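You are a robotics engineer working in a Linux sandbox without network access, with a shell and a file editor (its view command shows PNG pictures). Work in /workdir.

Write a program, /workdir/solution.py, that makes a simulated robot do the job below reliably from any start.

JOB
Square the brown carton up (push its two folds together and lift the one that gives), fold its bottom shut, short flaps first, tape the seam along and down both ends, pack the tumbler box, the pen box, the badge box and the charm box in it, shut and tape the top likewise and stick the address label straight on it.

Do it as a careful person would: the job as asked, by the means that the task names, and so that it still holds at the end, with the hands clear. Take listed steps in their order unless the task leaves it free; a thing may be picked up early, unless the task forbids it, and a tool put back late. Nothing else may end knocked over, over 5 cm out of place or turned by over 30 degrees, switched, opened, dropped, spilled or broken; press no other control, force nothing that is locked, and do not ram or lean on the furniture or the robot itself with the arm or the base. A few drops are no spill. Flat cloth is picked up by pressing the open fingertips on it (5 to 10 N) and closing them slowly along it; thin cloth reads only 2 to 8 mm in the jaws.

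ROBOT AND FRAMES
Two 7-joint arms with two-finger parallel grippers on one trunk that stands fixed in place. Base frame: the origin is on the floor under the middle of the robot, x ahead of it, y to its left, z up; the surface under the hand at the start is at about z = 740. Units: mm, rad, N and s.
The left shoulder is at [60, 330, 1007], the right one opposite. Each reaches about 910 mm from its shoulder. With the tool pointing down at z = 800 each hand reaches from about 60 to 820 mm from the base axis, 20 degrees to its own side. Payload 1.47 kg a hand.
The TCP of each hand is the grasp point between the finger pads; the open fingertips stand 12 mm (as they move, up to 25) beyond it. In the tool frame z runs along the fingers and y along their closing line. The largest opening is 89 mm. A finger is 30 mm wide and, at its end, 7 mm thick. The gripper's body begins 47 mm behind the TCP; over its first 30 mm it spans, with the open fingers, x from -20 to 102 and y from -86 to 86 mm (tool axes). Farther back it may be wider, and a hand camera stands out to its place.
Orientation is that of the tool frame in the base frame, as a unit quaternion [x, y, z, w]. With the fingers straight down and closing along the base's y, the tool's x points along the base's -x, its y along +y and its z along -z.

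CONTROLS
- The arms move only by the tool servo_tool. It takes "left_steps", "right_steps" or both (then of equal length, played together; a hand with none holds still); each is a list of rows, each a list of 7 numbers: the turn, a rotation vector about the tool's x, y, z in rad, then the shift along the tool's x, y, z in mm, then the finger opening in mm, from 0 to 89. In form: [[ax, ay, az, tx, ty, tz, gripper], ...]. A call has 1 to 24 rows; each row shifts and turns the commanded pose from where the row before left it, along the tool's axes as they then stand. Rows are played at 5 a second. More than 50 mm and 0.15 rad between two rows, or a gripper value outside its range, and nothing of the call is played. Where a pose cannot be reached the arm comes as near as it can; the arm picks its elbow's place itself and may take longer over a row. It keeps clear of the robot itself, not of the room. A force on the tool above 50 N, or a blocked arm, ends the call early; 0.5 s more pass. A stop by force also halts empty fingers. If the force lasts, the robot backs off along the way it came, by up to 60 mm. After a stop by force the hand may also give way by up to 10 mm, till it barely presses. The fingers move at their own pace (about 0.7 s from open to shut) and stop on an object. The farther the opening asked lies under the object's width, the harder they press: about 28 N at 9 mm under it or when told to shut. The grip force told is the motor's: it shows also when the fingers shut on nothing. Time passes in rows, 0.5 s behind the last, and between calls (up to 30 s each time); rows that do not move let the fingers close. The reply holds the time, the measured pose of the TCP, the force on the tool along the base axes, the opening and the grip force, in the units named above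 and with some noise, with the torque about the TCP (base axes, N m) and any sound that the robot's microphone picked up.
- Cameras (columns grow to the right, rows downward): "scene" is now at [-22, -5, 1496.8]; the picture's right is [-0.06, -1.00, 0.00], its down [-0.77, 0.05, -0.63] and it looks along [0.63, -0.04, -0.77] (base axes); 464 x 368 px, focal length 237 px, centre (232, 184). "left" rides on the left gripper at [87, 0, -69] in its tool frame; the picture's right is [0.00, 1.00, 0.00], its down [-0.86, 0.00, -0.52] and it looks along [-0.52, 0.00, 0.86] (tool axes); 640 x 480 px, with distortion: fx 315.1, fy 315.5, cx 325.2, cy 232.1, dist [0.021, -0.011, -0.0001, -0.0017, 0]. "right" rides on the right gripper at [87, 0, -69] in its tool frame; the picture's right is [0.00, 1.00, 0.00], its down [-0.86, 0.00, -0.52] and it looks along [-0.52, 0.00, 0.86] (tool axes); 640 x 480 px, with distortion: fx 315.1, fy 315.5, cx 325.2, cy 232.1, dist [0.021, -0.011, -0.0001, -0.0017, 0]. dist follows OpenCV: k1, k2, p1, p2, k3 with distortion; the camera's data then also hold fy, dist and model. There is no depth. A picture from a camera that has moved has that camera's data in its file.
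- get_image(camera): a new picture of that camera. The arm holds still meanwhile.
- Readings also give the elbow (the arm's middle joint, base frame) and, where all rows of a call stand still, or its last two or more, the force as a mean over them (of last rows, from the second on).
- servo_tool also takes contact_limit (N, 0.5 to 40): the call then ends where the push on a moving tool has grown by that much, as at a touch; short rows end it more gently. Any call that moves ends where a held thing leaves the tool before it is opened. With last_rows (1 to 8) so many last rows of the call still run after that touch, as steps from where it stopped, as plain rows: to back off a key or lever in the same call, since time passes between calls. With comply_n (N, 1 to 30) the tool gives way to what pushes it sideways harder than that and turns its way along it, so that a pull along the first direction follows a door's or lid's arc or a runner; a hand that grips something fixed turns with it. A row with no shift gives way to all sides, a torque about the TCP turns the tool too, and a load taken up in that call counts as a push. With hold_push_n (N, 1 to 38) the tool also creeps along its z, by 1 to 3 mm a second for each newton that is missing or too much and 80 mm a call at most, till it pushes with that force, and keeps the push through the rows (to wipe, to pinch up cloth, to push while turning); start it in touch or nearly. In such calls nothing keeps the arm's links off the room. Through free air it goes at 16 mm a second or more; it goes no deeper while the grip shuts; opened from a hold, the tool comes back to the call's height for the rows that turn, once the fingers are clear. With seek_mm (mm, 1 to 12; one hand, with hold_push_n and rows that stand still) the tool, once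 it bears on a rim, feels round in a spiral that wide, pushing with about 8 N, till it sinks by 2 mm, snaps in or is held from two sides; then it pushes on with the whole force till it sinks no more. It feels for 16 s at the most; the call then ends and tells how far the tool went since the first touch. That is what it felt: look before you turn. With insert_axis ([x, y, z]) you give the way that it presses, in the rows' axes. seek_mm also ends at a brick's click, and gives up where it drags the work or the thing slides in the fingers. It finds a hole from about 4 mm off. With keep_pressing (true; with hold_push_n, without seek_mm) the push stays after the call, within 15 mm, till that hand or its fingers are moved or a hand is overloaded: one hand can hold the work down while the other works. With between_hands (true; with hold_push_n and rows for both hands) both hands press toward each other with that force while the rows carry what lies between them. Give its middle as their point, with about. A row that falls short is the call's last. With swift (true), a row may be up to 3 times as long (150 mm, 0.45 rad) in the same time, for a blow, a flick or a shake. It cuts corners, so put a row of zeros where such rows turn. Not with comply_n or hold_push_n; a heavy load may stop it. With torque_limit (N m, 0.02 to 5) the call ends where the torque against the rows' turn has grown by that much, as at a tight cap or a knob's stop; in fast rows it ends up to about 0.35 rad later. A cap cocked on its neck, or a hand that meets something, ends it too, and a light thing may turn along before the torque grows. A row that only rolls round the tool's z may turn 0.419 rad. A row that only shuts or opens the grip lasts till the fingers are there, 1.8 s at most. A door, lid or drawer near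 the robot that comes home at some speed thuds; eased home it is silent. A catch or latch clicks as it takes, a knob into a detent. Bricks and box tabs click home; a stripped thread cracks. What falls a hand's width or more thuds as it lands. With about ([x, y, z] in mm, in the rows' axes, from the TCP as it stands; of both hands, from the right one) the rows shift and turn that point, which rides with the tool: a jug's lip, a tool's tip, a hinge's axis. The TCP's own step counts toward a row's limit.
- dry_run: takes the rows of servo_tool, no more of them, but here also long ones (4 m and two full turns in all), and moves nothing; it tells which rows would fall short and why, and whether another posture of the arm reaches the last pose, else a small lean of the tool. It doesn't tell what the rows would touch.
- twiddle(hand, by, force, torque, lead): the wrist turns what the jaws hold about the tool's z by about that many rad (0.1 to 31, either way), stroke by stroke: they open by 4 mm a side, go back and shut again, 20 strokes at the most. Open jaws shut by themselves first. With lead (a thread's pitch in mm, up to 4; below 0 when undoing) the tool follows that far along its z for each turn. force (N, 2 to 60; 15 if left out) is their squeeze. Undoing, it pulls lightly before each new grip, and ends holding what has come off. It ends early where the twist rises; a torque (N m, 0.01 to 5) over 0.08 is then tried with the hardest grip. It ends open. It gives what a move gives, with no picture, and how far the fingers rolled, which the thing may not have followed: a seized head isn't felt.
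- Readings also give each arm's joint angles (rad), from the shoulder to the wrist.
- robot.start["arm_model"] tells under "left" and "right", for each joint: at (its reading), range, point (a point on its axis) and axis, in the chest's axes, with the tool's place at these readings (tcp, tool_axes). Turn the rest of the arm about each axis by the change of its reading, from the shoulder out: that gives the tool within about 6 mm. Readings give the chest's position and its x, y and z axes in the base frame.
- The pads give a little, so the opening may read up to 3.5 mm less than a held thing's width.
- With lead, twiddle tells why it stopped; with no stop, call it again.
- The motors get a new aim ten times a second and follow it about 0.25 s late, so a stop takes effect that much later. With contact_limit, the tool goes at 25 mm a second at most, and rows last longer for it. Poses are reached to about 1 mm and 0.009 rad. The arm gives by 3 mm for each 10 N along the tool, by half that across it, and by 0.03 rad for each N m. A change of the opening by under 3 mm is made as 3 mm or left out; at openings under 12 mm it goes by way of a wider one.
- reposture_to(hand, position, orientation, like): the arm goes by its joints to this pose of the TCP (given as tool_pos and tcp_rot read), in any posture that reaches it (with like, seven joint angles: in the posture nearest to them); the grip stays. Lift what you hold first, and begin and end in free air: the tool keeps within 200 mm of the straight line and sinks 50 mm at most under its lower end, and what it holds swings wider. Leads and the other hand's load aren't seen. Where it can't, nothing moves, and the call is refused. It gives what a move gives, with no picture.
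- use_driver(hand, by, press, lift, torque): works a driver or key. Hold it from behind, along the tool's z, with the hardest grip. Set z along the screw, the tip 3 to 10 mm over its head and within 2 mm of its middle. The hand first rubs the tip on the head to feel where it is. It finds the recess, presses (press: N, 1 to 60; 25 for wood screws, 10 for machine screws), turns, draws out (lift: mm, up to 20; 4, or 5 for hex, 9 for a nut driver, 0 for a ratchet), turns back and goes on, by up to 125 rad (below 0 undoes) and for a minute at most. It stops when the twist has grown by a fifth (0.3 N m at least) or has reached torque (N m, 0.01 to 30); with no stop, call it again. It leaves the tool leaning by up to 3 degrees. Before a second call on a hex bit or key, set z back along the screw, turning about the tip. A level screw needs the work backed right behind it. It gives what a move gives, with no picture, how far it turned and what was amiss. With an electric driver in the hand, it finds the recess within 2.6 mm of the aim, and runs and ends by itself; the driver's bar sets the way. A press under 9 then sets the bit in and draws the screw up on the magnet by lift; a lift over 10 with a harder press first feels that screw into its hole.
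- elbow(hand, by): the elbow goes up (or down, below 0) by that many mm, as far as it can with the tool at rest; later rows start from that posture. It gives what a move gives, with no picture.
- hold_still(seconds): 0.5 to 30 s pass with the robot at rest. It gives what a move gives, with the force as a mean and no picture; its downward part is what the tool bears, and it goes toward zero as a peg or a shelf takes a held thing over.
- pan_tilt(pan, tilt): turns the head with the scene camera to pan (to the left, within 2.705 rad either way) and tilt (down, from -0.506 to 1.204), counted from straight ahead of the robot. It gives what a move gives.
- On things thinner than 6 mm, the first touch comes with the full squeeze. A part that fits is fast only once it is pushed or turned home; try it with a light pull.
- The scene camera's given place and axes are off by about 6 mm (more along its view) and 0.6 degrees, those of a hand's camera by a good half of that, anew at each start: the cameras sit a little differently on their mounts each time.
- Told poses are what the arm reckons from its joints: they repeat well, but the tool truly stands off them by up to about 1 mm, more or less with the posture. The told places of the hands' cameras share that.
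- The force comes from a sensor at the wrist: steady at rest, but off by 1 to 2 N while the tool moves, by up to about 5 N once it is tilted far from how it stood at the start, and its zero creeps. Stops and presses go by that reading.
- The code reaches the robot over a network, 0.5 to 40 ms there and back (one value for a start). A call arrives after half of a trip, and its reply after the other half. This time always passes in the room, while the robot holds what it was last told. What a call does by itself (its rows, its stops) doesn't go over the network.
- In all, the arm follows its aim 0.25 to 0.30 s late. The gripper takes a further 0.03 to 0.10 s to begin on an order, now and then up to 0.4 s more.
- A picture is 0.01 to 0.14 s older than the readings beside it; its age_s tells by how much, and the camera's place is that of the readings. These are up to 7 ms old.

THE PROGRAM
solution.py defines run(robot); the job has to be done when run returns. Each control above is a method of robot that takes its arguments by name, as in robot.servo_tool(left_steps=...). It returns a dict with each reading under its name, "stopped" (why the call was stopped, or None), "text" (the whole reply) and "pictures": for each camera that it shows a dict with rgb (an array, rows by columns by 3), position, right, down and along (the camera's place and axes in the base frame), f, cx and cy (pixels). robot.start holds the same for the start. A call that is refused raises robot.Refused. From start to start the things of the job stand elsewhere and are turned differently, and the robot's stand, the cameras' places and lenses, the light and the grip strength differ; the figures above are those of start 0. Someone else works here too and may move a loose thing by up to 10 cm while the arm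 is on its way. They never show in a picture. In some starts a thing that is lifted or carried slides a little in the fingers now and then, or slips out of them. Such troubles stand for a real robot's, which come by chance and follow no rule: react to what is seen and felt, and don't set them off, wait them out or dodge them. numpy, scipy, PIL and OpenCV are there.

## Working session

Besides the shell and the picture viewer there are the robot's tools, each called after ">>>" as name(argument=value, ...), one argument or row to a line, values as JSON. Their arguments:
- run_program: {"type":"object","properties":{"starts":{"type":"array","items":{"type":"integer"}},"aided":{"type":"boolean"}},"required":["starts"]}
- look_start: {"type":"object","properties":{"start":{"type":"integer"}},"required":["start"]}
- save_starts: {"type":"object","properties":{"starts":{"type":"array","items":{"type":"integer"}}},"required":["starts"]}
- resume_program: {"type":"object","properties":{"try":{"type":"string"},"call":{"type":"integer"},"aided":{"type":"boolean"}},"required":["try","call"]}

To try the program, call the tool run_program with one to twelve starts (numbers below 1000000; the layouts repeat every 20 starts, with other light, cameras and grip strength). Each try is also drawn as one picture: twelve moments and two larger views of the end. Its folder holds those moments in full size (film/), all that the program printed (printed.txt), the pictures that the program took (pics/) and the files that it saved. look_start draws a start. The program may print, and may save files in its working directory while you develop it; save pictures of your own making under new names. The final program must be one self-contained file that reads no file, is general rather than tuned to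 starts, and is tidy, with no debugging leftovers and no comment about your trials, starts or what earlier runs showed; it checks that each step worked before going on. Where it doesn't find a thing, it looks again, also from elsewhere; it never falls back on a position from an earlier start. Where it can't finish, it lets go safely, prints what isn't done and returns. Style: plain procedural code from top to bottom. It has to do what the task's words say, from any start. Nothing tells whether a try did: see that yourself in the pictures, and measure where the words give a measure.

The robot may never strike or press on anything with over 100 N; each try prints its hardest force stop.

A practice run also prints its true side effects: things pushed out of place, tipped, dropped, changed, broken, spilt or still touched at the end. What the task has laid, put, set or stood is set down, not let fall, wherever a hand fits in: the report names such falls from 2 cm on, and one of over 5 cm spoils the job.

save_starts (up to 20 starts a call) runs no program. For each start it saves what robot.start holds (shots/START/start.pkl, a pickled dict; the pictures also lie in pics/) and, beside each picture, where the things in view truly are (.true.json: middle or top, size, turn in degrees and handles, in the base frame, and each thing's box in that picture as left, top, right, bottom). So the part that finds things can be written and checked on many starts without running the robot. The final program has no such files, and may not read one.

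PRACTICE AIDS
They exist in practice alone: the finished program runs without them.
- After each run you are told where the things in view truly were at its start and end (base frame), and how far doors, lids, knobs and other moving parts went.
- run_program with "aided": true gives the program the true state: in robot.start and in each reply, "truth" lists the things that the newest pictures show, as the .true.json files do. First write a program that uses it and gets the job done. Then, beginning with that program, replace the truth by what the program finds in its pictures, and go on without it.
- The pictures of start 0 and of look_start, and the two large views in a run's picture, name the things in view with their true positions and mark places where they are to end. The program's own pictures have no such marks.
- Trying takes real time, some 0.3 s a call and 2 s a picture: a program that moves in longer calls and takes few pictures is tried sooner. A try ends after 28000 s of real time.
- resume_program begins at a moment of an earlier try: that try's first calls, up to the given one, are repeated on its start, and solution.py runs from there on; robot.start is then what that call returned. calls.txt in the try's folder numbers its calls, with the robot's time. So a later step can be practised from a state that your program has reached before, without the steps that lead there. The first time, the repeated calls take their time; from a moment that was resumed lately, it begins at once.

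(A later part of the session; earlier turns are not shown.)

View /workdir/runs/066_start1011/film.png

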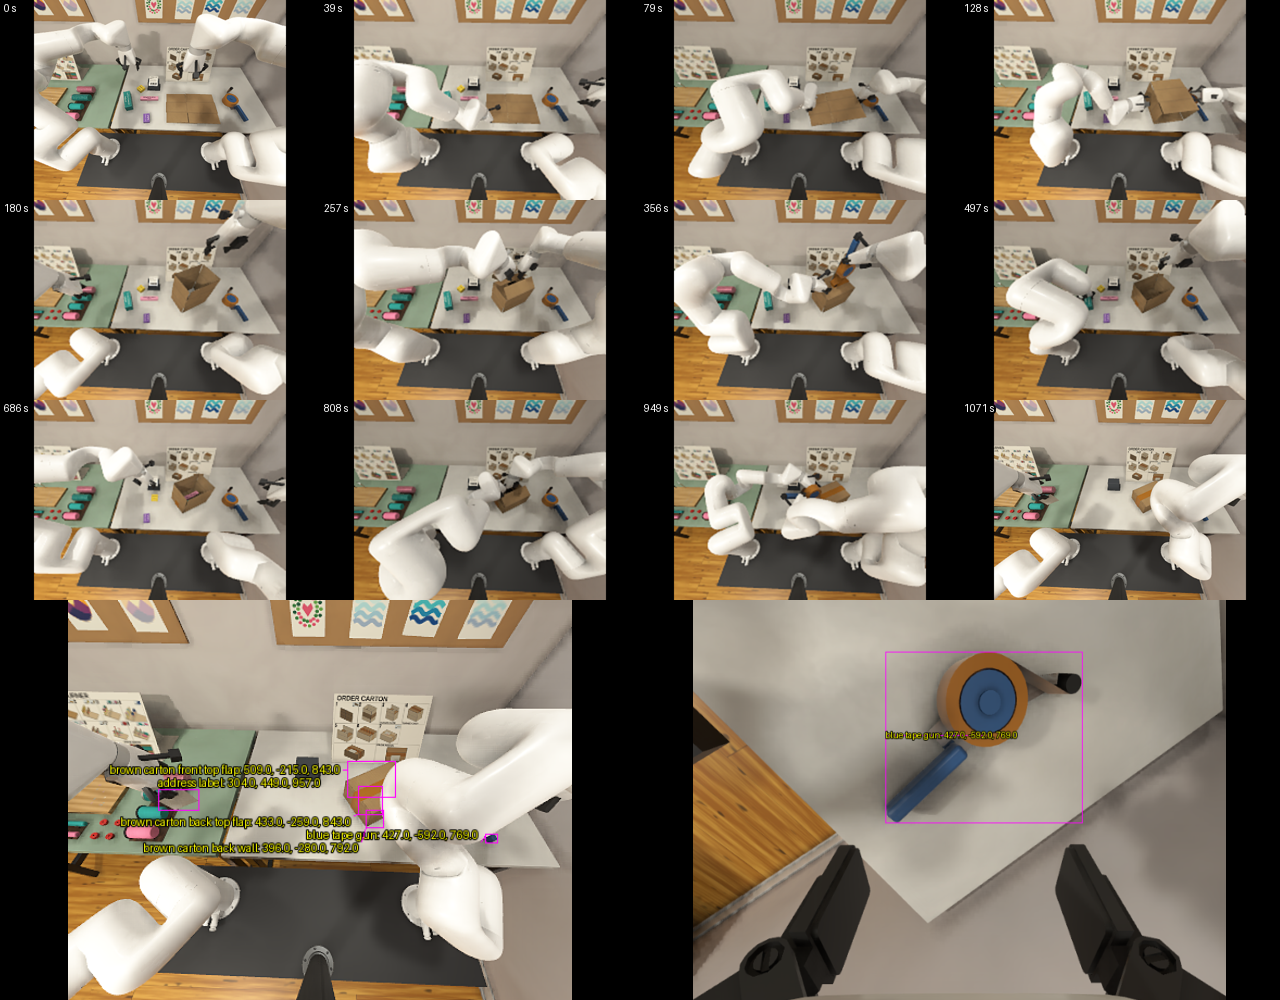

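```bash
cd /workdir; cat dev/mont.py; python3 dev/mont.py tmp/m.png 2 1 0 runs/066_start1011/pics/531_left.png runs/066_start1011/pics/535_left.png runs/066_start1011/pics/559_right.png runs/066_start1011/pics/562_left.png; cat src/d0_debug.py
```

```text
import sys,cv2,numpy as np,os
# usage: mont.py out cols scale flip files...
out,cols,sc,flip=sys.argv[1],int(sys.argv[2]),float(sys.argv[3]),int(sys.argv[4])
ims=[]
for f in sys.argv[5:]:
    a=cv2.imread(f)
    if flip and a.shape[1]==640: a=a[::-1,::-1].copy()
    a=cv2.resize(a,(int(640*sc),int(480*sc)),interpolation=cv2.INTER_CUBIC if sc>1 else cv2.INTER_AREA)
    cv2.putText(a,os.path.basename(f)[:-4],(4,16),0,0.5,(0,255,255),1)
    ims.append(a)
while len(ims)%cols: ims.append(np.zeros_like(ims[0]))
cv2.imwrite(out,np.vstack([np.hstack(ims[i:i+cols]) for i in range(0,len(ims),cols)]))


# ---------------------------------------------------------------- development only
import json, time, sys, traceback
np.set_printoptions(precision=1, suppress=True, linewidth=200)
LOG = open('log.txt', 'w')
TRUE = {}
def log(*a):
    print('%.0f' % state['readings'].get('clock', 0), *a, file=LOG, flush=True)
def save(camera, name):
    c = state['robot'].get_image(camera=camera)['pictures'][camera]
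    cv2.imwrite(name + '.png', c['rgb'][..., ::-1])
    json.dump({k: (v.tolist() if hasattr(v, 'tolist') else v) for k, v in c.items() if k != 'rgb'}, open(name + '.json', 'w'))
_move, _change_posture, _spot, _picture = move, change_posture, spot, picture
def caller():
    f = sys._getframe(2); names = []
    while f and len(names) < 2:
        if f.f_code.co_name not in ('go', 'move', '<lambda>', 'both', 'wrapped', '<listcomp>'): names.append(f.f_code.co_name)
        f = f.f_back
    return '<'.join(names)
def move(paths, *a, **k):
    if len(a) > 2: log('RESUMED', list(paths), str(state['readings']['stopped'])[:70], *[force(h) for h in paths])
    r = _move(paths, *a, **k)
    log(caller(), *['%s %s F%s w%.1f' % (h[0], measured(h)[0].round().astype(int), force(h), reading(h, 'width')) + (' g%.0f' % reading(h, 'finger_force') if 'gun' not in things and h == 'right' else '') for h in paths], *(['| l %s F%s T%s' % (measured('left')[0], force('left'), (reading('left', 'torque') * 10))] if 'roller at' in state and 'left' not in paths else []), state['readings'].get('text', '').partition('heard')[2].strip().split('\n')[0][:40], ('STOP ' + r[:110]) if r else '')
    if r and 'short' in r: log('   joints', [reading(h, 'joint angles').round(2).tolist() for h in paths], [p[-1][0] for p in paths.values()], state['readings']['text'].split('head pan')[-1][20:250].strip())
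    return r
def change_posture(hand, path, tried):
    q = reading(hand, 'joint angles'); r = _change_posture(hand, path, tried); log('POSTURE', hand, q, reading(hand, 'joint angles'), r or ''); return r
COUNT = [0]
def picture(camera):
    robot = state['robot']
    class Spy:
        def get_image(self, camera):
            r = robot.get_image(camera=camera); c = r['pictures'][camera]; COUNT[0] += 1; name = 'v%02d' % COUNT[0]
            cv2.imwrite(name + '.png', c['rgb'][..., ::-1])
            json.dump(dict({k: (v.tolist() if hasattr(v, 'tolist') else v) for k, v in c.items() if k != 'rgb'}, camera=camera), open(name + '.json', 'w'))
            TRUE.clear(); TRUE.update({t['name'].replace('brown carton ', ''): t for t in r.get('truth', [])})
            return r
    state['robot'] = Spy()
    try: return _picture(camera)
    finally: state['robot'] = robot
def spot(view, name):
    f = _spot(view, name); t = TRUE.get({'gun': 'blue tape gun'}.get(name, name)); s = ''
    if t and 'centre' in t: s = 'true %s %s' % (t['centre'], t['yaw'])
    if name == 'carton' and 'left wall' in TRUE and 'right wall' in TRUE and 'brown carton' in TRUE:
        s = 'true %s %s ' % ((np.array(TRUE['left wall']['centre']) + TRUE['right wall']['centre']) / 2, TRUE['brown carton']['yaw'] + 180) + ' '.join('%s=%.0f' % (''.join(w[0] if w != 'back' else 'k' for w in n.split()), t['now']) for n, t in sorted(TRUE.items()) if 'now' in t)
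    log('SPOT v%02d' % COUNT[0], name, f and '%s %.1f form %d %s' % (f['at'][:2], f['turn'], f['form'], 'clear' if f['clear'] else 'UNCLEAR'), s)
    return f
def traced(f):
    def wrapped(*a, **k):
        log('==', f.__name__, *[x for x in a if isinstance(x, (str, int, float, tuple)) and len(str(x)) < 40])
        try: r = f(*a, **k)
        except Exception as e: log('RAISED', f.__name__, repr(e)[:200], '' if isinstance(e, RuntimeError) else traceback.format_exc()); raise
        if isinstance(r, (bool, np.bool_, float)): log('   ->', f.__name__, r if isinstance(r, (bool, np.bool_)) else round(r, 1))
        if f.__name__ in KEEP: dump(f.__name__)
        return r
    return wrapped
KEEP = ('survey', 'choose_work_place', 'square_up', 'stand_carton', 'fold_flaps', 'tape_seam', 'flip_carton', 'pack_boxes', 'pack', 'stick_label')
def dump(name):
    wait(0.5)
    d = {k: v for k, v in state.items() if k not in ('robot', 'readings', 'sounds', 'work room', 'fixtures')}
    import pickle; pickle.dump((d, things, state['fixtures']), open('at%04.0f_%s.pkl' % (state['readings']['clock'], name), 'wb'))
for n in KEEP + ('plan_drag', 'raise_fold', 'turn_carton', 'true_up_camera', 'fold_short_flaps', 'fold_long_flaps', 'bridge_flaps', 'take_gun', 'turn_gun_round', 'tip_gun_over', 'touch_right_end', 'allow_for_slide', 'centre_carton', 'run_tape', 'poise_gun', 'lay_gun_down', 'flip_gun', 'slide', 'keep_gun_at_home', 'hold_beside_seam', 'roll', 'lift_gun', 'move_aside', 'lay_flat', 'make_room_for', 'carry', 'seize', 'lower', 'bear_down', 'inside', 'tape_share', 'is_taped', 'lay_label', 'rub_label', 'push_to_near_wall', 'take_label', 'let_go'):
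    globals()[n] = traced(globals()[n])

def restore(robot, data):
    import pickle, base64
    d, t, f = pickle.loads(base64.b64decode(data))
    state.update(d); state.update(robot=robot, readings=dict(robot.start), sounds=[], fixtures=f); things.update(t)
    state['work room'] = np.zeros((1, 3))
_match = match
def match(view, name, *a):
    f = _match(view, name, *a)
    if name == 'label': log('LABEL v%02d' % COUNT[0], f, TRUE.get('address label'))
    return f
_set_elbow = set_elbow
def set_elbow(hand, height):
    e = reading(hand, 'elbow'); _set_elbow(hand, height); log('ELBOW', hand, e, reading(hand, 'elbow'), reading(hand, 'joint angles').round(2).tolist())
_swing_like = swing_like
def swing_like(hand, pose, posture):
    q = reading(hand, 'joint angles'); r = _swing_like(hand, pose, posture); log('SWING', hand, q, reading(hand, 'joint angles'), r); return r

def snap(tag, *cameras):
    for camera in cameras:
        r = state['robot'].get_image(camera=camera); cv2.imwrite('s%04.0f_%s_%s.png' % (state['readings']['clock'], tag, camera), r['pictures'][camera]['rgb'][..., ::-1])
        for t in r.get('truth', []):
            if 'label' in t['name']: log('TRUTH', tag, {k: v for k, v in t.items() if k not in ('box',)})
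def snapped(f, *cameras):
    def wrapped(*a, **k):
        r = f(*a, **k); snap('label', *cameras); return r
    return wrapped
for n in ('take_label', 'lay_label'):
    globals()[n] = snapped(globals()[n], 'left', 'scene')
_can_follow = can_follow
def can_follow(hand, path):
    e = ease(hand, reading(hand, 'joint angles')[None], [aim(hand), *path])[0]
    t = state['robot'].dry_run(**{hand + '_steps': rows_of([aim(hand), *path])[:24]})['text']; ok = e > 0.03 and 'fall short' not in t
    if not ok: log('CANNOT', hand, 'ease %.2f' % e, reading(hand, 'joint angles').round(2).tolist(), len(path), t[:220].replace('\n', ' | '))
    return ok
```

View /workdir/tmp/m.png

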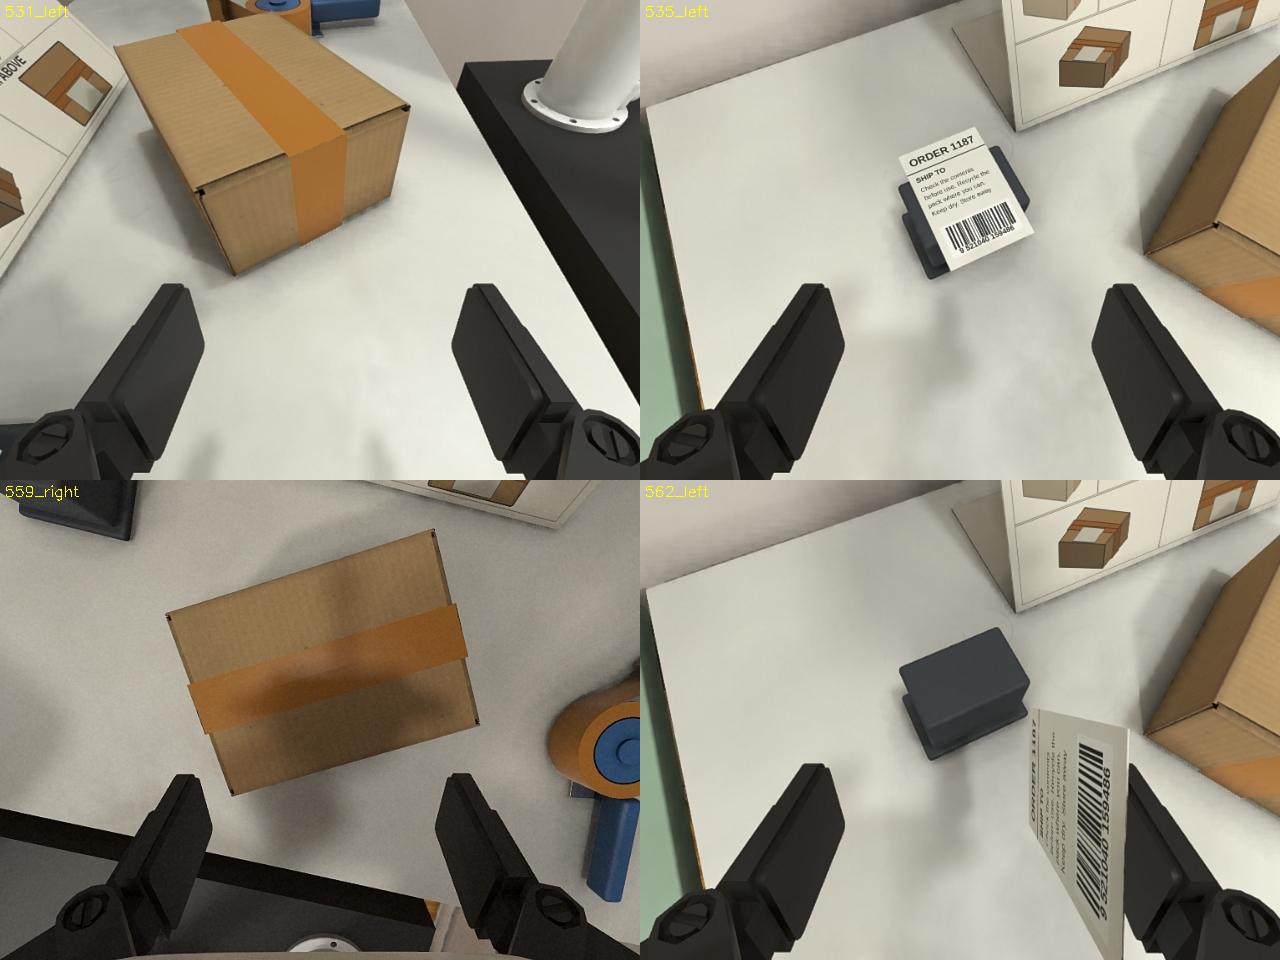

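```bash
cd /workdir/src; wc -l p*.py; cat p1_motion.py
```

```text
  487 p1_motion.py
  148 p2_vision.py
  156 p3_find.py
  306 p4_boxes.py
  359 p5_carton.py
  401 p6_tape.py
   86 p7_label.py
   38 p8_run.py
 1981 total
"""Makes up the order carton, packs it, tapes it and labels it.

Units are mm, N, s and degrees (joints in rad). A pose is (place of the TCP, tool axes, finger opening).
A step that cannot be finished raises RuntimeError with the reason.
"""
import itertools
import re

import cv2
import numpy as np
from scipy.spatial.transform import Rotation

X, Y, Z = np.eye(3)
HANDS = ('left', 'right')
SIDE = {'left': 1, 'right': -1}
TABLE = 740
EASY_POSTURE = np.array([0.6, -0.3, -0.4, 2.0, -0.2, 1.3, 0.0])
PARTS = {'gun': [((-88, -16), (135, 24, 48)), ((35, 10), (100, 100, 60)), ((110, -35), (100, 50, 60))],
         'label block': [((0, 0), (58, 96, 90)), ((0, 0), (117, 78, 92)), ((0, 0), (76, 116, 12))]}

state = {}      # the robot, its last readings and what each hand was last told
things = {}     # name -> upright block on the table: place 'at', heading 'turn' and 'size'


# ---------------------------------------------------------------- geometry

def sin(angle):
    return np.sin(np.radians(angle))


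def cos(angle):
    return np.cos(np.radians(angle))


def unit(vector):
    return np.asarray(vector, float) / np.linalg.norm(vector)


def heading(angle):
    return np.array([cos(angle), sin(angle), 0.0])


def bearing(vector):
    return np.degrees(np.arctan2(vector[1], vector[0]))


def wrap(angle, period=360):
    return (angle + period / 2) % period - period / 2


def spin(axis, angle):
    return Rotation.from_rotvec(unit(axis) * np.radians(angle)).as_matrix()


def frame(along, camera_side):
    """Tool axes with the fingers along one direction and the camera toward another."""
    z = unit(along)
    x = unit(camera_side - z * (camera_side @ z))
    return np.column_stack([x, np.cross(z, x), z])


def point(place, height):
    return np.array([place[0], place[1], height], float)


def block(place, turn, size):
    return {'at': point(place, TABLE), 'turn': turn, 'size': np.array(size, float)}


def finger_length(opening):
    """How far the fingertips stand beyond the TCP."""
    return np.interp(opening, [0, 30, 45, 60, 75, 89], [25, 24.3, 23, 21, 17.5, 12])


def tips_at(place, axes, opening):
    return place - finger_length(opening) * axes[:, 2], axes, opening


def tips_on(place, normal, axes, opening):
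    """The pose in which the fingertips, their middle over a place, just touch a face with that normal."""
    stand_off = 15 * abs(normal @ axes[:, 0]) + (7 + opening / 2) * abs(normal @ axes[:, 1])
    return tips_at(place + stand_off * normal, axes, opening)


def shifted(pose, by):
    return (pose[0] + by, *pose[1:])


def opened(pose, opening):
    return pose[0], pose[1], opening


def between(start, goal, count):
    turn = Rotation.from_matrix(start[1].T @ goal[1]).as_rotvec()
    return [(start[0] + (goal[0] - start[0]) * k / count,
             start[1] @ Rotation.from_rotvec(turn * k / count).as_matrix(), goal[2]) for k in range(1, count + 1)]


def apart(one, other):
    """Distance and angle between two poses."""
    return np.linalg.norm(one[0] - other[0]), np.degrees(Rotation.from_matrix(one[1].T @ other[1]).magnitude())


def rows_needed(start, goal, step, twist):
    distance, angle = apart(start, goal)
    return int(max(distance / step, angle / twist)) + 1


def filled_in(path):
    poses = [path[0]]
    for start, goal in zip(path, path[1:]):
        poses += between(start, goal, rows_needed(start, goal, 40, 8))
    return poses


# ---------------------------------------------------------------- room to move

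def hand_points(opening, load=()):
    """Points on the skin of the hand and of what it carries, in tool axes."""
    tip, half = finger_length(opening), opening / 2
    parts = [((-15, 15), (half, half + 8), (tip - 22, tip)), ((-15, 15), (half, half + 16), (tip - 42, tip - 22)),
             ((-15, 15), (0, half + 42), (-47, -33)), ((-30, 30), (0, 52), (-150, -47)),
             ((30, 105), (0, 16), (-95, -62)), ((-58, -30), (0, 25), (-115, -80)), ((-40, 40), (0, 40), (-285, -150))]
    points = []
    for part in parts:
        ticks = [np.linspace(low, high, int((high - low) / 28) + 2) for low, high in part]
        points.append(np.stack(np.meshgrid(*ticks), -1).reshape(-1, 3))
    points = np.vstack(points)
    return np.vstack([points, points * [1, -1, 1], np.reshape(load, (-1, 3))])


def gaps(points, blocks):
    """The distance of each point from the nearest block, below 0 inside."""
    nearest = np.full(points.shape[:-1], 999.0)
    for thing in blocks:
        along, offset = heading(thing['turn']), points - thing['at']
        outside = np.stack([abs(offset @ along) - thing['size'][0] / 2,
                            abs(offset @ np.cross(Z, along)) - thing['size'][1] / 2, offset[..., 2] - thing['size'][2]])
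        nearest = np.minimum(nearest, np.linalg.norm(np.maximum(outside, 0), axis=0) + np.minimum(outside.max(0), 0))
    return nearest


def parts_of(name, thing):
    return [block(thing['at'] + spin(Z, thing['turn']) @ point(middle, 0), thing['turn'], size)
            for middle, size in PARTS.get(name, [((0, 0), thing['size'])])]


def others(*names):
    return state['fixtures'] + [part for name, thing in things.items() if name not in names for part in parts_of(name, thing)]


def swept(poses, load=()):
    return np.vstack([place + hand_points(opening, load) @ axes.T for place, axes, opening in poses])


def points_of(thing):
    """Points all through a block."""
    ticks = [np.linspace(-side / 2, side / 2, int(side / 25) + 2) for side in thing['size']]
    local = np.stack(np.meshgrid(*ticks), -1).reshape(-1, 3) + thing['size'][2] / 2 * Z
    return thing['at'] + local @ spin(Z, thing['turn']).T


def clearance(poses, blocks, load=()):
    return gaps(swept(poses, load), blocks).min()


# ---------------------------------------------------------------- the arms' joints

def arm_chain(hand, postures):
    """Tool place, tool axes, joint places and joint axes for each row of joint angles."""
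    model = state['model'][hand]
    axes, origin = np.tile(np.eye(3), (len(postures), 1, 1)), np.tile(state['chest'], (len(postures), 1))
    places, directions = [], []
    for axis, place, angle in zip(model['axis'], model['point'], (postures - model['at']).T[:, :, None, None]):
        places.append(axes @ place + origin)
        directions.append(axes @ axis)
        skew = np.cross(np.eye(3), unit(axis))
        axes = axes @ (np.eye(3) + np.sin(angle) * skew + (1 - np.cos(angle)) * (skew @ skew))
        origin = places[-1] - axes @ place
    return axes @ model['tcp'] + origin, axes @ model['tool_axes'].T, np.stack(places, 1), np.stack(directions, 1)


def solve_arm(hand, pose, postures, rounds):
    """Draws each posture to the pose by the least change; gives the postures, their misses and joint places."""
    limits = state['model'][hand]['range']
    for _ in range(rounds):
        place, axes, joints, directions = arm_chain(hand, postures)
        error = np.c_[(pose[0] - place) / 300, np.cross(axes, pose[1], axisa=1, axisb=0).sum(1) / 2]
        jacobian = np.concatenate([np.cross(directions, place[:, None] - joints) / 300, directions], 2)
        normal = jacobian.transpose(0, 2, 1) @ jacobian + 1e-3 * np.eye(6)
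        change = (jacobian @ np.linalg.solve(normal, error[..., None]))[..., 0]
        change *= np.minimum(1, 0.4 / (1e-9 + abs(change).max(1)))[:, None]
        postures = np.clip(postures + change, *limits.T)
    place, axes, joints, _ = arm_chain(hand, postures)
    return postures, np.linalg.norm(pose[0] - place, axis=1) + 100 * np.linalg.norm(axes - pose[1], axis=(1, 2)), joints


def ease(hand, postures, path):
    """How well the arm follows a path from each posture: about its least margin to a joint limit, in rad."""
    low, high = state['model'][hand]['range'].T.copy()
    low[5] = -1.4       # a wrist bent back farther brings the hand close to the forearm
    score = np.full(len(postures), 0.5)
    for pose in filled_in(path):
        after, miss, joints = solve_arm(hand, pose, postures, 3)
        forearm = np.linspace(joints[:, 3], joints[:, 5], 5)
        score = np.min([score, np.minimum(after - low, high - after).min(1) - np.maximum(0, miss - 2) / 10,
                        0.9 - abs(after - postures).max(1), (joints[:, 3, 2] - 880) / 300, (joints[:, 5, 2] - TABLE - 60) / 100,
                        (gaps(forearm, others()).min(0) - 50) / 100], axis=0)
        postures = after
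    return score


def postures_for(hand, path, count=120):
    """Postures at the start of a path, each with its ease."""
    seeds = np.random.default_rng(0).uniform(-1, 1, (count, 7)) * [1.2, 0.8, 1.2, 0.6, 2.8, 1.5, 2.8]
    postures, miss, _ = solve_arm(hand, path[0], EASY_POSTURE + seeds, 30)
    postures = postures[miss < 2]
    return postures, ease(hand, postures, path) if len(postures) else np.zeros(0)


def reachable(hand, path, margin=0.15):
    if any(stretch(hand, pose) > 730 for pose in path):
        return False
    return max(postures_for(hand, path, 60)[1], default=0) > margin


def shoulder(hand):
    return state['chest'] + state['model'][hand]['point'][0]


def stretch(hand, pose):
    """The distance of the wrist from the shoulder."""
    return np.linalg.norm(pose[0] - 247 * pose[1][:, 2] - shoulder(hand))


# ---------------------------------------------------------------- readings and moves

def note(reply):
    state['readings'].update(reply)
    state['sounds'] += re.findall(r'\b(rip|snap)\b', reply['text'])       # of tape coming off its roll, and parting
    return reply


def reading(hand, name):
    return np.array(state['readings'][hand + '_' + name], float)


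def measured(hand):
    return reading(hand, 'tool_pos'), Rotation.from_quat(reading(hand, 'tcp_rot')).as_matrix(), state['aim'][hand][2]


def aim(hand):
    return state['aim'][hand]


def force(hand):
    return reading(hand, 'contact_force')


def wait(seconds):
    note(state['robot'].hold_still(seconds=seconds))


def begin(robot):
    state.update(robot=robot, readings=dict(robot.start), chest=np.array(robot.start['chest position'], float),
                 aim={hand: (None, None, 89) for hand in HANDS}, load={hand: () for hand in HANDS}, fixtures=[], touches=[],
                 sounds=[], slide=0, camera_error={hand: np.zeros(3) for hand in HANDS},
                 tints={camera: [] for camera in (*HANDS, 'scene')})
    things.clear()
    state['model'] = {hand: {key: np.array(value, float) for key, value in robot.start['arm_model'][hand].items()}
                      for hand in HANDS}
    state['aim'] = {hand: measured(hand) for hand in HANDS}


def rows_of(poses):
    return [np.r_[Rotation.from_matrix(a[1].T @ b[1]).as_rotvec(), a[1].T @ (b[0] - a[0]), b[2]].tolist()
            for a, b in zip(poses, poses[1:])]


def move(paths, step=40, twist=7.5, resumes=4, **limits):
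    """Takes one hand or both through their lists of poses. Gives why it was stopped, or None.

    The robot also stops where open fingertips lose touch with a thing; then the move goes on.
    Any stop eases both hands, so one that was holding the work down is made to press again.
    """
    poses = {hand: [aim(hand)] for hand in paths}
    for goals in zip(*paths.values()):
        count = max(rows_needed(poses[hand][-1], goal, step, twist) for hand, goal in zip(paths, goals))
        for hand, goal in zip(paths, goals):
            poses[hand] += between(poses[hand][-1], goal, count)
    for first in range(0, min(map(len, poses.values())) - 1, 24):
        rows = {}
        for hand in paths:
            part = poses[hand][first:first + 25]
            rows[hand + '_steps'] = rows_of(part)
            state['aim'][hand] = part[-1]
        reply = note(state['robot'].servo_tool(**rows, **limits))
        if reply['stopped']:
            pressing = {hand: [aim(hand)] for hand in HANDS if hand not in paths and apart(aim(hand), measured(hand))[0] > 3}
            state['aim'] = {hand: measured(hand) for hand in HANDS}
            if pressing and resumes:
                move(pressing, 5, twist, resumes - 1)
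            lost = re.search(r'row (\d+) \((\w+) hand\): the held thing left', reply['stopped'])
            if lost and resumes and not len(state['load'][lost[2]]):
                return move({hand: poses[hand][first + int(lost[1]):] for hand in paths}, step, twist, resumes - 1, **limits)
            return reply['stopped']
        for hand in paths:
            distance, angle = apart(aim(hand), measured(hand))
            if max(distance, 2 * angle) > 10 + 3 * np.linalg.norm(force(hand)):
                state['aim'][hand] = measured(hand)
                if 'the other arm' in reply['text']:
                    part_elbows()
                return 'the %s arm fell short' % hand
    return None


def go(hand, *path, **options):
    return move({hand: path}, **options)


def insist(stopped):
    if stopped:
        raise RuntimeError('a move was stopped: ' + stopped)


def both(pose_of, *stages, **options):
    """Moves both hands through the same stages; pose_of(hand, *stage) is a hand's pose at a stage."""
    return move({hand: [pose_of(hand, *stage) for stage in stages] for hand in HANDS}, **options)


def bear_down(hand, pose, newtons):
    """Presses down at a pose with that force; gives how far above the pose the hand stays."""
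    depth = 0
    for _ in range(7):
        go(hand, shifted(pose, -depth * Z), step=8)
        missing = newtons - force(hand)[2]
        if abs(missing) < 2:
            break
        depth += np.clip(0.6 * missing, -7, 7)
    return measured(hand)[0][2] - pose[0][2]


def back_off(hand, *path):
    """A move away from a touch, slow at first."""
    stopped = go(hand, path[0], step=15)
    return go(hand, *path) if stopped or path[1:] else None


def set_jaws(hand, opening):
    if go(hand, opened(aim(hand), opening)):
        go(hand, opened(aim(hand), opening))


def raised(hand, pose, height):
    """The pose lifted to a height, and drawn toward the shoulder as far as the arm's length demands."""
    pose = shifted(pose, max(0, height - pose[0][2]) * Z)
    for _ in range(40):
        if stretch(hand, pose) > 670:
            pose = shifted(pose, 10 * unit(point(shoulder(hand) - pose[0] + 247 * pose[1][:, 2], 0)))
    return pose


def way_over(hand, start, goal):
    """The lowest way from one pose to another that keeps the hand and its load off everything."""
    load = state['load'][hand]
    room = min(25, clearance([start, goal], others(), load) - 2)
    way = [start, goal]
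    for height in range(880, 1240, 50):
        if clearance(filled_in(way), others(), load) >= room:
            break
        way = [start, raised(hand, start, height), opened(raised(hand, goal, height), goal[2]), goal]
    return way


def swing_room(hand, *postures):
    """The hand's least clearance while the joints turn evenly from one posture to the next."""
    postures = [reading(hand, 'joint angles'), *postures]
    places, axes, _, _ = arm_chain(hand, np.vstack([np.linspace(a, b, 16) for a, b in zip(postures, postures[1:])]))
    return clearance([(place, axis, 89) for place, axis in zip(places, axes)], others(), state['load'][hand])


def swing(hand, posture, halvings=2):
    """Turns the joints evenly to a posture, in halves where the robot refuses the whole swing."""
    place, axes, _, _ = arm_chain(hand, posture[None])
    try:
        note(state['robot'].reposture_to(hand=hand, position=place[0].tolist(), like=posture.tolist(),
                                         orientation=Rotation.from_matrix(axes[0]).as_quat().tolist()))
    except state['robot'].Refused:
        halfway = (reading(hand, 'joint angles') + posture) / 2
        return halvings > 0 and swing(hand, halfway, halvings - 1) and swing(hand, posture, halvings - 1)
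    state['aim'][hand] = measured(hand)
    return True


def swing_like(hand, pose, posture):
    """Turns the arm by its joints to a pose or above it, in about the given posture, if there is room for that."""
    goals = [solve_arm(hand, shifted(pose, height * Z), posture[None], 30)[0][0] for height in (0, 100, 200)]
    upright = (reading(hand, 'joint angles') + goals[0]) / 2
    upright[[1, 3]] = 0, 2.4        # the upper arm straight up and the forearm level
    ways = [[goal] for goal in goals] + [[upright, goal] for goal in goals]
    return any(swing_room(hand, *way) > 25 and all(swing(hand, stage) for stage in way) for way in ways)


def swing_to(hand, path, tried):
    """Turns the arm by its joints to the start of a path, into a posture not yet tried that can follow the rest."""
    room = min(35, swing_room(hand, reading(hand, 'joint angles')) - 3)
    postures, scores = postures_for(hand, path)
    costs = (0.03 * abs(postures - reading(hand, 'joint angles')).sum(1) + 0.05 * abs(postures - EASY_POSTURE)[:, :4].sum(1)
             - scores)
    refused = []
    for posture in [postures[index] for index in np.argsort(costs) if scores[index] > 0.05]:
        if any(abs(posture - other).max() < 0.5 for other in tried + refused) or swing_room(hand, posture) < room:
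            continue
        if swing(hand, posture):
            tried.append(posture)
            return True
        refused.append(posture)
        if len(refused) > 3:
            break
    return False


def change_posture(hand, path, tried):
    """High above the table, swings the arm into a posture from which it can follow the path, and goes to its start."""
    reach_of_load = np.linalg.norm(np.reshape(state['load'][hand], (-1, 3)), axis=1).max(initial=0)
    height = TABLE + 100 + max(170, things['carton']['size'][2] if 'carton' in things else 0, reach_of_load)
    if aim(hand)[0][2] < height - 30:
        go(hand, raised(hand, aim(hand), height))
    home = (np.array([380, 400 * SIDE[hand], height]), *path[0][1:])
    places = [home, path[0]] if reach_of_load else [path[0], home]
    for toward in (0, 90, -90):
        for entry in [raised(hand, pose, height + more) for more in (0, 150) for pose in places]:
            way = way_over(hand, entry, path[0])
            if swing_to(hand, way + path[1:], tried):
                return go(hand, *way)
        swing_to(hand, [(home[0] + 130 * Z, frame(X - Z, heading(toward)), 89)], [])
    return go(hand, *way_over(hand, aim(hand), path[0]))


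def can_follow(hand, path):
    """Whether the arm as it stands gets along a path, both by its model and by the robot's dry run."""
    poses = [aim(hand), *path]
    return (ease(hand, reading(hand, 'joint angles')[None], poses)[0] > 0.03
            and 'fall short' not in state['robot'].dry_run(**{hand + '_steps': rows_of(poses)[:24]})['text'])


def travel(hand, *path):
    """Brings the hand through free air to the first pose of a path, in a posture that can follow the rest.

    Gives why it was stopped, or None.
    """
    path, stopped, tried = list(path), 'short', []
    way = way_over(hand, aim(hand), path[0])
    if ease(hand, reading(hand, 'joint angles')[None], way + path[1:])[0] > 0.12:
        stopped = go(hand, *way[1:])
    for _ in range(4):
        arrived = not stopped and (len(path) == 1 or can_follow(hand, path[1:]))
        blocked = stopped and 'short' not in stopped
        if arrived or blocked:
            break
        stopped = change_posture(hand, path, tried)
    return stopped


def set_elbow(hand, height):
    note(state['robot'].elbow(hand=hand, by=float(np.clip(height - reading(hand, 'elbow')[2], -300, 300))))


def part_elbows():
    """Raises an elbow that has swung in toward the other arm."""
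    for hand in HANDS:
        if SIDE[hand] * reading(hand, 'elbow')[1] < 230:
            set_elbow(hand, 1320)


def park(hand):
    """Takes the hand to its own side, out of the other's way and out of the head camera's view."""
    place = np.array([330, 520 * SIDE[hand] - 60, 1020.0])
    travel(hand, (place, frame(-Z + 0.4 * X, heading(-60 * SIDE[hand])), aim(hand)[2]))


def take_posture(hand, pose, posture):
    """Brings the hand high above a pose, with the arm in about the given posture."""
    go(hand, raised(hand, aim(hand), 1020))
    if not swing_like(hand, raised(hand, pose, 1020), posture):
        park(hand)
        swing_like(hand, raised(hand, pose, 1020), posture)
```

```bash
cd /workdir/src; cat p2_vision.py p3_find.py p8_run.py
```

```text
# ---------------------------------------------------------------- pictures

# Hue, hue tolerance and least and most saturation, after white balance.
COLOURS = {'carton': (32, 9, 0.27, 0.57), 'tape': (30, 9, 0.6, 0.9), 'gun': (217, 14, 0.3, 1),
           'tumbler box': (179, 14, 0.3, 1), 'pen box': (334, 20, 0.16, 0.7), 'badge box': (50, 8, 0.42, 1),
           'charm box': (267, 18, 0.2, 1)}
CAMERA_AT = np.array([87, 0, -69])


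def white_of(camera, rgb):
    """The colour of the table, the brightest large thing in view; its tint is that of most of the camera's pictures."""
    pixels = rgb.reshape(-1, 3).astype(float)
    weakest = pixels.min(1)
    low, high = np.percentile(weakest, [75, 95])
    white = np.median(pixels[(weakest >= low) & (weakest <= high)], 0)
    state['tints'][camera].append(unit(white))
    return np.median(state['tints'][camera], 0) * np.linalg.norm(white)


def picture(camera):
    shot = state['robot'].get_image(camera=camera)['pictures'][camera]
    lens = np.array([[shot['f'], 0, shot['cx']], [0, shot.get('fy', shot['f']), shot['cy']], [0, 0, 1]])
    rgb = cv2.undistort(shot['rgb'], lens, np.array(shot.get('dist', np.zeros(5)), float))
    rgb = cv2.GaussianBlur((rgb / white_of(camera, shot['rgb'])).astype(np.float32), (0, 0), 0.7)
    hue, saturation, value = cv2.split(cv2.cvtColor(rgb, cv2.COLOR_RGB2HSV))
    error = measured(camera)[1] @ state['camera_error'][camera] if camera in HANDS else 0
    return {'place': np.array(shot['position'], float) - error, 'hue': hue, 'saturation': saturation, 'value': value,
            'matrix': lens @ np.array([shot['right'], shot['down'], shot['along']], float)}


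def project(view, points):
    image = (np.asarray(points, float) - view['place']) @ view['matrix'].T
    return image[..., :2] / np.maximum(image[..., 2:], 20)


def back_project(view, columns, rows, height):
    """The x and y at which these pixels show that height."""
    rays = np.linalg.solve(view['matrix'], [columns, rows, np.ones_like(rows)])
    return view['place'][:2, None] + rays[:2] * (height - view['place'][2]) / np.minimum(rays[2], -1e-6)


def sample(view, image, points):
    """The values of an image where these points show in it; 0 outside."""
    pixels = project(view, points).astype(np.float32).reshape(-1, np.shape(points)[-2], 2)
    return cv2.remap(image.astype(np.float32), pixels, None, cv2.INTER_LINEAR).reshape(np.shape(points)[:-1])


def coloured(view, name):
    hue, tolerance, least, most = COLOURS[name]
    return ((abs(wrap(view['hue'] - hue)) < tolerance) & (view['saturation'] > least) & (view['saturation'] < most)
            & (view['value'] > 0.14))


def plain(view):
    return (view['saturation'] < 0.13) & (view['value'] > 0.42)


def evidence_of(view, name):
    """1 where a pixel has the thing's colour, -1 where it shows the background, 0 where it tells nothing."""
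    lettering = np.ones((view['value'].shape[1] // 100 | 1,) * 2, np.uint8)
    if name == 'label block':
        dark = ((view['value'] < 0.48) & (view['saturation'] < 0.35)).astype(np.uint8)
        for hand in HANDS:
            skin = swept([measured(hand)])
            skin = skin[(skin - view['place']) @ view['matrix'][2] > 40]
            dark[silhouette(view, [(skin, 1)] if len(skin) else [], 0, 0) > 0] = 0
        return (dark + cv2.morphologyEx(dark, cv2.MORPH_OPEN, lettering)) / np.float32(2) - (view['value'] > 0.48)
    if name == 'label':
        member, background = plain(view), coloured(view, 'carton') | coloured(view, 'tape')
    else:
        member = cv2.morphologyEx(coloured(view, name).astype(np.uint8), cv2.MORPH_CLOSE, lettering) > 0
        background = plain(view) | coloured(view, 'carton')
    return member.astype(np.float32) - (background & ~member)


def cuboid(size, middle=(0, 0), foot=0):
    return np.array([[middle[0] + i * size[0] / 2, middle[1] + j * size[1] / 2, foot + k * size[2]]
                     for i in (-1, 1) for j in (-1, 1) for k in (0, 1)])


def silhouette(view, shape, at, turn):
    """A shape is a list of convex parts, each (corners, shade); shade 0 hides what was drawn before."""
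    canvas = np.zeros(view['value'].shape, np.uint8)
    axes = np.array([heading(turn), heading(turn + 90), Z])
    for corners, shade in shape:
        pixels = np.clip(project(view, at + corners @ axes), -3000, 3000)
        cv2.fillConvexPoly(canvas, cv2.convexHull((16 * pixels).round().astype(np.int32)), shade, shift=4)
    return canvas


def fit(view, evidence, shape, at, turn, first=16, last=0.5):
    """Slides and turns a shape till it covers the most evidence; gives that sum, the place and the heading."""
    lever = np.linalg.norm(np.vstack([corners for corners, _ in shape])[:, :2], axis=1).max()
    moves = [(i, j, k) for i in (0, -1, 1) for j in (0, -1, 1) for k in (0, -1, 1)]
    step = first
    while True:
        tries = [(at + step * (i * heading(turn) + j * heading(turn + 90)), turn + np.degrees(k * step / lever))
                 for i, j, k in moves]
        masks = [silhouette(view, shape, *placing) for placing in tries]
        sums = [cv2.mean(evidence, mask)[0] * cv2.countNonZero(mask) for mask in masks]
        best = int(np.argmax(sums))
        at, turn = tries[best]
        if best == 0 and step <= last:
            return sums[0], at, turn
        step /= 1 if best else 2


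def match(view, name, shapes, at, turns):
    """The best fit among shapes and headings near a place. Its 'seen' is the share of it that shows as it should."""
    evidence = evidence_of(view, name)
    soft = cv2.GaussianBlur(evidence, (0, 0), evidence.shape[1] / 450)
    rough = [(*fit(view, soft, shape, at, turn, last=4), index) for index, shape in enumerate(shapes) for turn in turns]
    tipped_odds = 0.88 if name in BOXES else 1
    _, at, turn, index = max(rough, key=lambda result: result[0] * (tipped_odds if result[3] else 1))
    total, at, turn = fit(view, soft, shapes[index], at, turn, first=4)
    inside = evidence[silhouette(view, shapes[index], at, turn) > 0]
    pixels = project(view, at + shapes[index][0][0] @ [heading(turn), heading(turn + 90), Z])
    whole = ((pixels > -8) & (pixels < np.array(evidence.shape[::-1]) + 8)).all()
    return {'at': at, 'turn': turn, 'shape': index, 'sum': total, 'whole': whole, 'seen': inside.mean() if inside.size else 0}


def blobs(view, name, height):
    """Where patches of a thing's colour lie on the work table, the largest first."""
    patches = (evidence_of(view, name) > 0.5).astype(np.uint8)
    rows, columns = np.nonzero(patches)
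    patches[rows, columns] = on_table(back_project(view, columns, rows, TABLE + height))
    _, _, stats, middles = cv2.connectedComponentsWithStats(patches)
    order = [i for i in 1 + np.argsort(-stats[1:, cv2.CC_STAT_AREA]) if stats[i, cv2.CC_STAT_AREA] >= 8]
    return [point(place, TABLE) for place in back_project(view, *middles[order].T, TABLE + height).T]


def on_table(place, margin=0):
    near, left = state['table']
    return (abs(place[0] - near - 340) < 340 - margin) & (abs(place[1] - left + 625) < 625 - margin)


def find_table(view):
    """The x of the work table's near edge and the y of its left edge."""
    xs, ys = np.arange(120, 800, 4.0), np.arange(-300, 700, 4.0)
    grid = np.stack([*np.meshgrid(xs, ys, indexing='ij'), np.full((len(xs), len(ys)), TABLE)], -1)
    top = cv2.morphologyEx((sample(view, plain(view), grid) > 0.5).astype(np.uint8), cv2.MORPH_OPEN, np.ones((3, 3)))
    _, labels, stats, _ = cv2.connectedComponentsWithStats(top)
    top = labels == 1 + np.argmax(stats[1:, cv2.CC_STAT_AREA])
    near = np.percentile([xs[column.argmax()] for column in top[:, (ys > -150) & (ys < 280)].T if column.any()], 30)
    left = np.median([ys[::-1][row.argmax()] for row in top[(xs > near + 20) & (xs < near + 300), ::-1] if row.any()])
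    return near, left


# ---------------------------------------------------------------- finding things

BOXES = {'tumbler box': (160, 56, 56), 'pen box': (155, 32, 24), 'badge box': (56, 56, 30), 'charm box': (70, 48, 24)}
FLAT = (410, 272, 13)
LENGTH, WIDTH = 247, 177
LABEL = (114, 76)


def solid(size):
    return size, [(cuboid(size), 1)]


def forms_of(name):
    """The ways in which a thing can show, each a size and a shape."""
    if name == 'carton':
        return state['carton forms']
    if name == 'gun':
        hub = np.array([np.array([33.5, 12, 57]) + 36 * heading(angle) for angle in range(0, 360, 15)])
        plate = np.array([(-42, -26, 60), (68, -27, 60), (150, 50, 60), (-42, 32, 60)])
        roll_up = [(cuboid((123, 19, 31), (-87, -13), 16), 1), (hub, 1)]
        plate_up = [(cuboid((123, 19, 31), (-87, 15), 12), 1), (hub * [1, -1, 1], 1), (plate, 0)]
        on_edge = [(cuboid((123, 31, 22), foot=8), 1)]       # the handle alone
        return [((310, 126, 60), shape) for shape in ([roll_up, plate_up, on_edge] if 'gun home' in state else [roll_up])]
    if name == 'label block':
        return [((117, 104, 92), [(cuboid((58, 96, 89)), 1), (cuboid((76, 116, 12)), 1), (cuboid((117, 78, 0), foot=90), 0)])]
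    a, b, c = BOXES[name]
    return [solid(size) for size in dict.fromkeys([(a, b, c), (a, c, b), (b, c, a)])]


def spot(view, name):
    """The best match of a thing in a picture as a block, or None."""
    sizes, shapes = zip(*forms_of(name))
    turns = range(0, 360 if name == 'gun' else 180, 45)
    places = blobs(view, name, sizes[0][2] / 2)[:{'gun': 3, 'label block': 6}.get(name, 1)]
    matches = [match(view, name, shapes, place, turns) for place in places]
    if name == 'carton' and name in things:
        matches.append(match(view, name, shapes, things[name]['at'], [things[name]['turn']]))
    matches = [found for found in matches if found['seen'] > 0.15 and on_table(found['at'])]
    if not matches:
        return None
    best = max(matches, key=lambda found: found['sum'] * found['seen'])
    return dict(block(best['at'], best['turn'], sizes[best['shape']]), form=best['shape'],
                clear=best['whole'] and best['seen'] > 0.7)


def viewpoint(target, distance, side, tilt):
    """The pose from which the hand's camera sees a target, a little above its picture's middle."""
    axes = frame(heading(side) * sin(tilt + 24) - Z * cos(tilt + 24), heading(side))
    return target - distance * (heading(side) * sin(tilt) - Z * cos(tilt)) - axes @ CAMERA_AT, axes, 89


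def look(hand, target, distance, tilt=0, aside=0):
    """A picture from as near to that tilt as the arm and the things around allow."""
    side = bearing(target - shoulder(hand)) + aside
    tilts = [*range(tilt, 60, 5), *range(tilt - 5, -30, -5)]
    poses = [viewpoint(target, distance + more, side, other) for more in (0, 80) for other in tilts]
    for pose in poses:
        if 300 < stretch(hand, pose) < 680 and clearance([pose], others()) > 30:
            make_way(hand, pose)
            travel(hand, pose)
            break
    return picture(hand)


def make_way(hand, *poses):
    """Parks the other hand if it is near these poses and not at work."""
    other = HANDS[hand == 'left']
    forearm = np.linspace(aim(other)[0], reading(other, 'elbow'), 6)
    near = min(np.linalg.norm(forearm - pose[0], axis=1).min() for pose in poses) < 400
    if near and np.linalg.norm(force(other)) < 5:
        park(other)


def nearer_hand(place):
    return 'left' if place[1] > -60 else 'right'


def search_places():
    near, left = state['table']
    return [np.array([near + x, left - y, TABLE]) for y in (230, 600, 970) for x in (400, 150)]


def find(name):
    """Looks where a thing was last, then where the head camera shows it, then all over the table."""
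    height = forms_of(name)[0][0][2]
    distance, tilt = {'carton': (400 if height < 50 else 310, 0), 'label block': (280, 25)}.get(name, (330, 0))
    for target in ([things[name]['at']] if name in things else []) + [None] + search_places():
        if target is None:
            found = spot(picture('scene'), name)
            if not found:
                continue
            target = found['at']
        for aside in (0, 0, 50, -50):
            view = look(nearer_hand(target), point(target, TABLE + height), distance, tilt, aside)
            found = spot(view, name)
            if not found:
                break
            if found['clear']:
                things[name] = found
                if np.linalg.norm(found['at'] - target) < 60:
                    return view
            target = found['at']
    raise RuntimeError('the %s was not found' % name)


def find_flat_carton():
    """Its heading points to the fold that lies 170 mm from the slot in the upper layer."""
    state['carton forms'] = [solid(FLAT)]
    view = find('carton')
    carton = things['carton']
    along, across = heading(carton['turn']), heading(carton['turn'] + 90)
    lines = np.array([[carton['at'] + 12 * Z + a * along + b * across for b in np.r_[-128:-58:4, 58:128:4]]
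                      for a in np.r_[-47:-22, 23:48]])
    light = sample(view, view['value'], lines).mean(1).reshape(2, -1)
    darkness = 1 - light.min(1) / np.median(light, axis=1)
    carton['turn'] = 90 + wrap(carton['turn'] + 180 * (darkness[0] > darkness[1]) - 90)


def true_up_camera():
    """Two looks at the carton from opposite sides tell how far the right camera sits off its given place."""
    carton, places = things['carton'], []
    for aside in (90, -90):
        found = spot(look('right', carton['at'] + carton['size'][2] * Z, 300, 0, aside), 'carton')
        places += [found['at']] if found and found['clear'] else []
    if len(places) == 2 and np.linalg.norm(places[1] - places[0]) < 25:
        state['camera_error']['right'] += measured('right')[1].T @ (places[1] - places[0]) / 2
        carton['at'] = np.mean(places, axis=0)


def survey():
    """Finds the table and all that stands on it."""
    for hand in HANDS:
        park(hand)
    view = picture('scene')
    near, left = state['table'] = find_table(view)
    state['fixtures'] = [block((near + 660 + step / 2, left - 620), 0, (400 - step, 460, 45 + 1.4 * step))
                         for step in range(0, 170, 32)]       # the poster that leans at the back
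    state['fixtures'].append(block((500, left - 1365), 0, (2000, 200, 1000)))        # the wall on the right
    state['carton forms'] = [solid(FLAT)]
    for name in ('carton', 'gun', 'label block', *BOXES):
        found = spot(view, name)
        if found:
            things[name] = found
    find('gun')
    state['gun home'] = things['gun']
    find_flat_carton()
    find('label block')
    view = look('left', np.array([near + 290, left - 280, TABLE]), 430)
    for name in BOXES:
        found = spot(view, name)
        if found and found['clear'] and found['form'] == 0:
            things[name] = found
        else:
            find(name)


# ---------------------------------------------------------------- the job

def let_go():
    """Sets down whatever is still held and takes both hands away."""
    if state.get('carton held'):
        move({hand: [shifted(aim(hand), (TABLE + 60 - aim(hand)[0][2]) * Z)] for hand in HANDS}, contact_limit=5)
        release_carton()
    if 'gun home' in state and 'gun' not in things:
        lay_gun_down()
    for hand in HANDS:
        if len(state['load'][hand]):
            lower(hand, shifted(aim(hand), (TABLE + 50 - aim(hand)[0][2]) * Z))
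            release(hand, reading(hand, 'width') + 12)
        back_off(hand, raised(hand, aim(hand), 1020))
        park(hand)


def run(robot):
    begin(robot)
    steps = [('finding the things', survey), ('choosing a place to work', choose_work_place),
             ('squaring the carton up', square_up), ('standing it on its top flaps', stand_carton),
             ('folding the bottom', fold_flaps, INVERTED), ('taping the bottom', tape_seam, INVERTED),
             ('turning the carton over', flip_carton), ('packing the boxes', pack_boxes),
             ('folding the top', fold_flaps, UPRIGHT), ('taping the top', tape_seam, UPRIGHT),
             ('sticking the label on', stick_label)]
    try:
        while steps:
            steps[0][1](*steps[0][2:])
            steps.pop(0)
        print('The carton is packed, taped and labelled.')
    except Exception as trouble:
        print('Stopped: %s. Not done: %s.' % (trouble, ', '.join(step[0] for step in steps)))
    try:
        let_go()
    except Exception as trouble:
        print('The hands could not be parked: %s.' % trouble)
```

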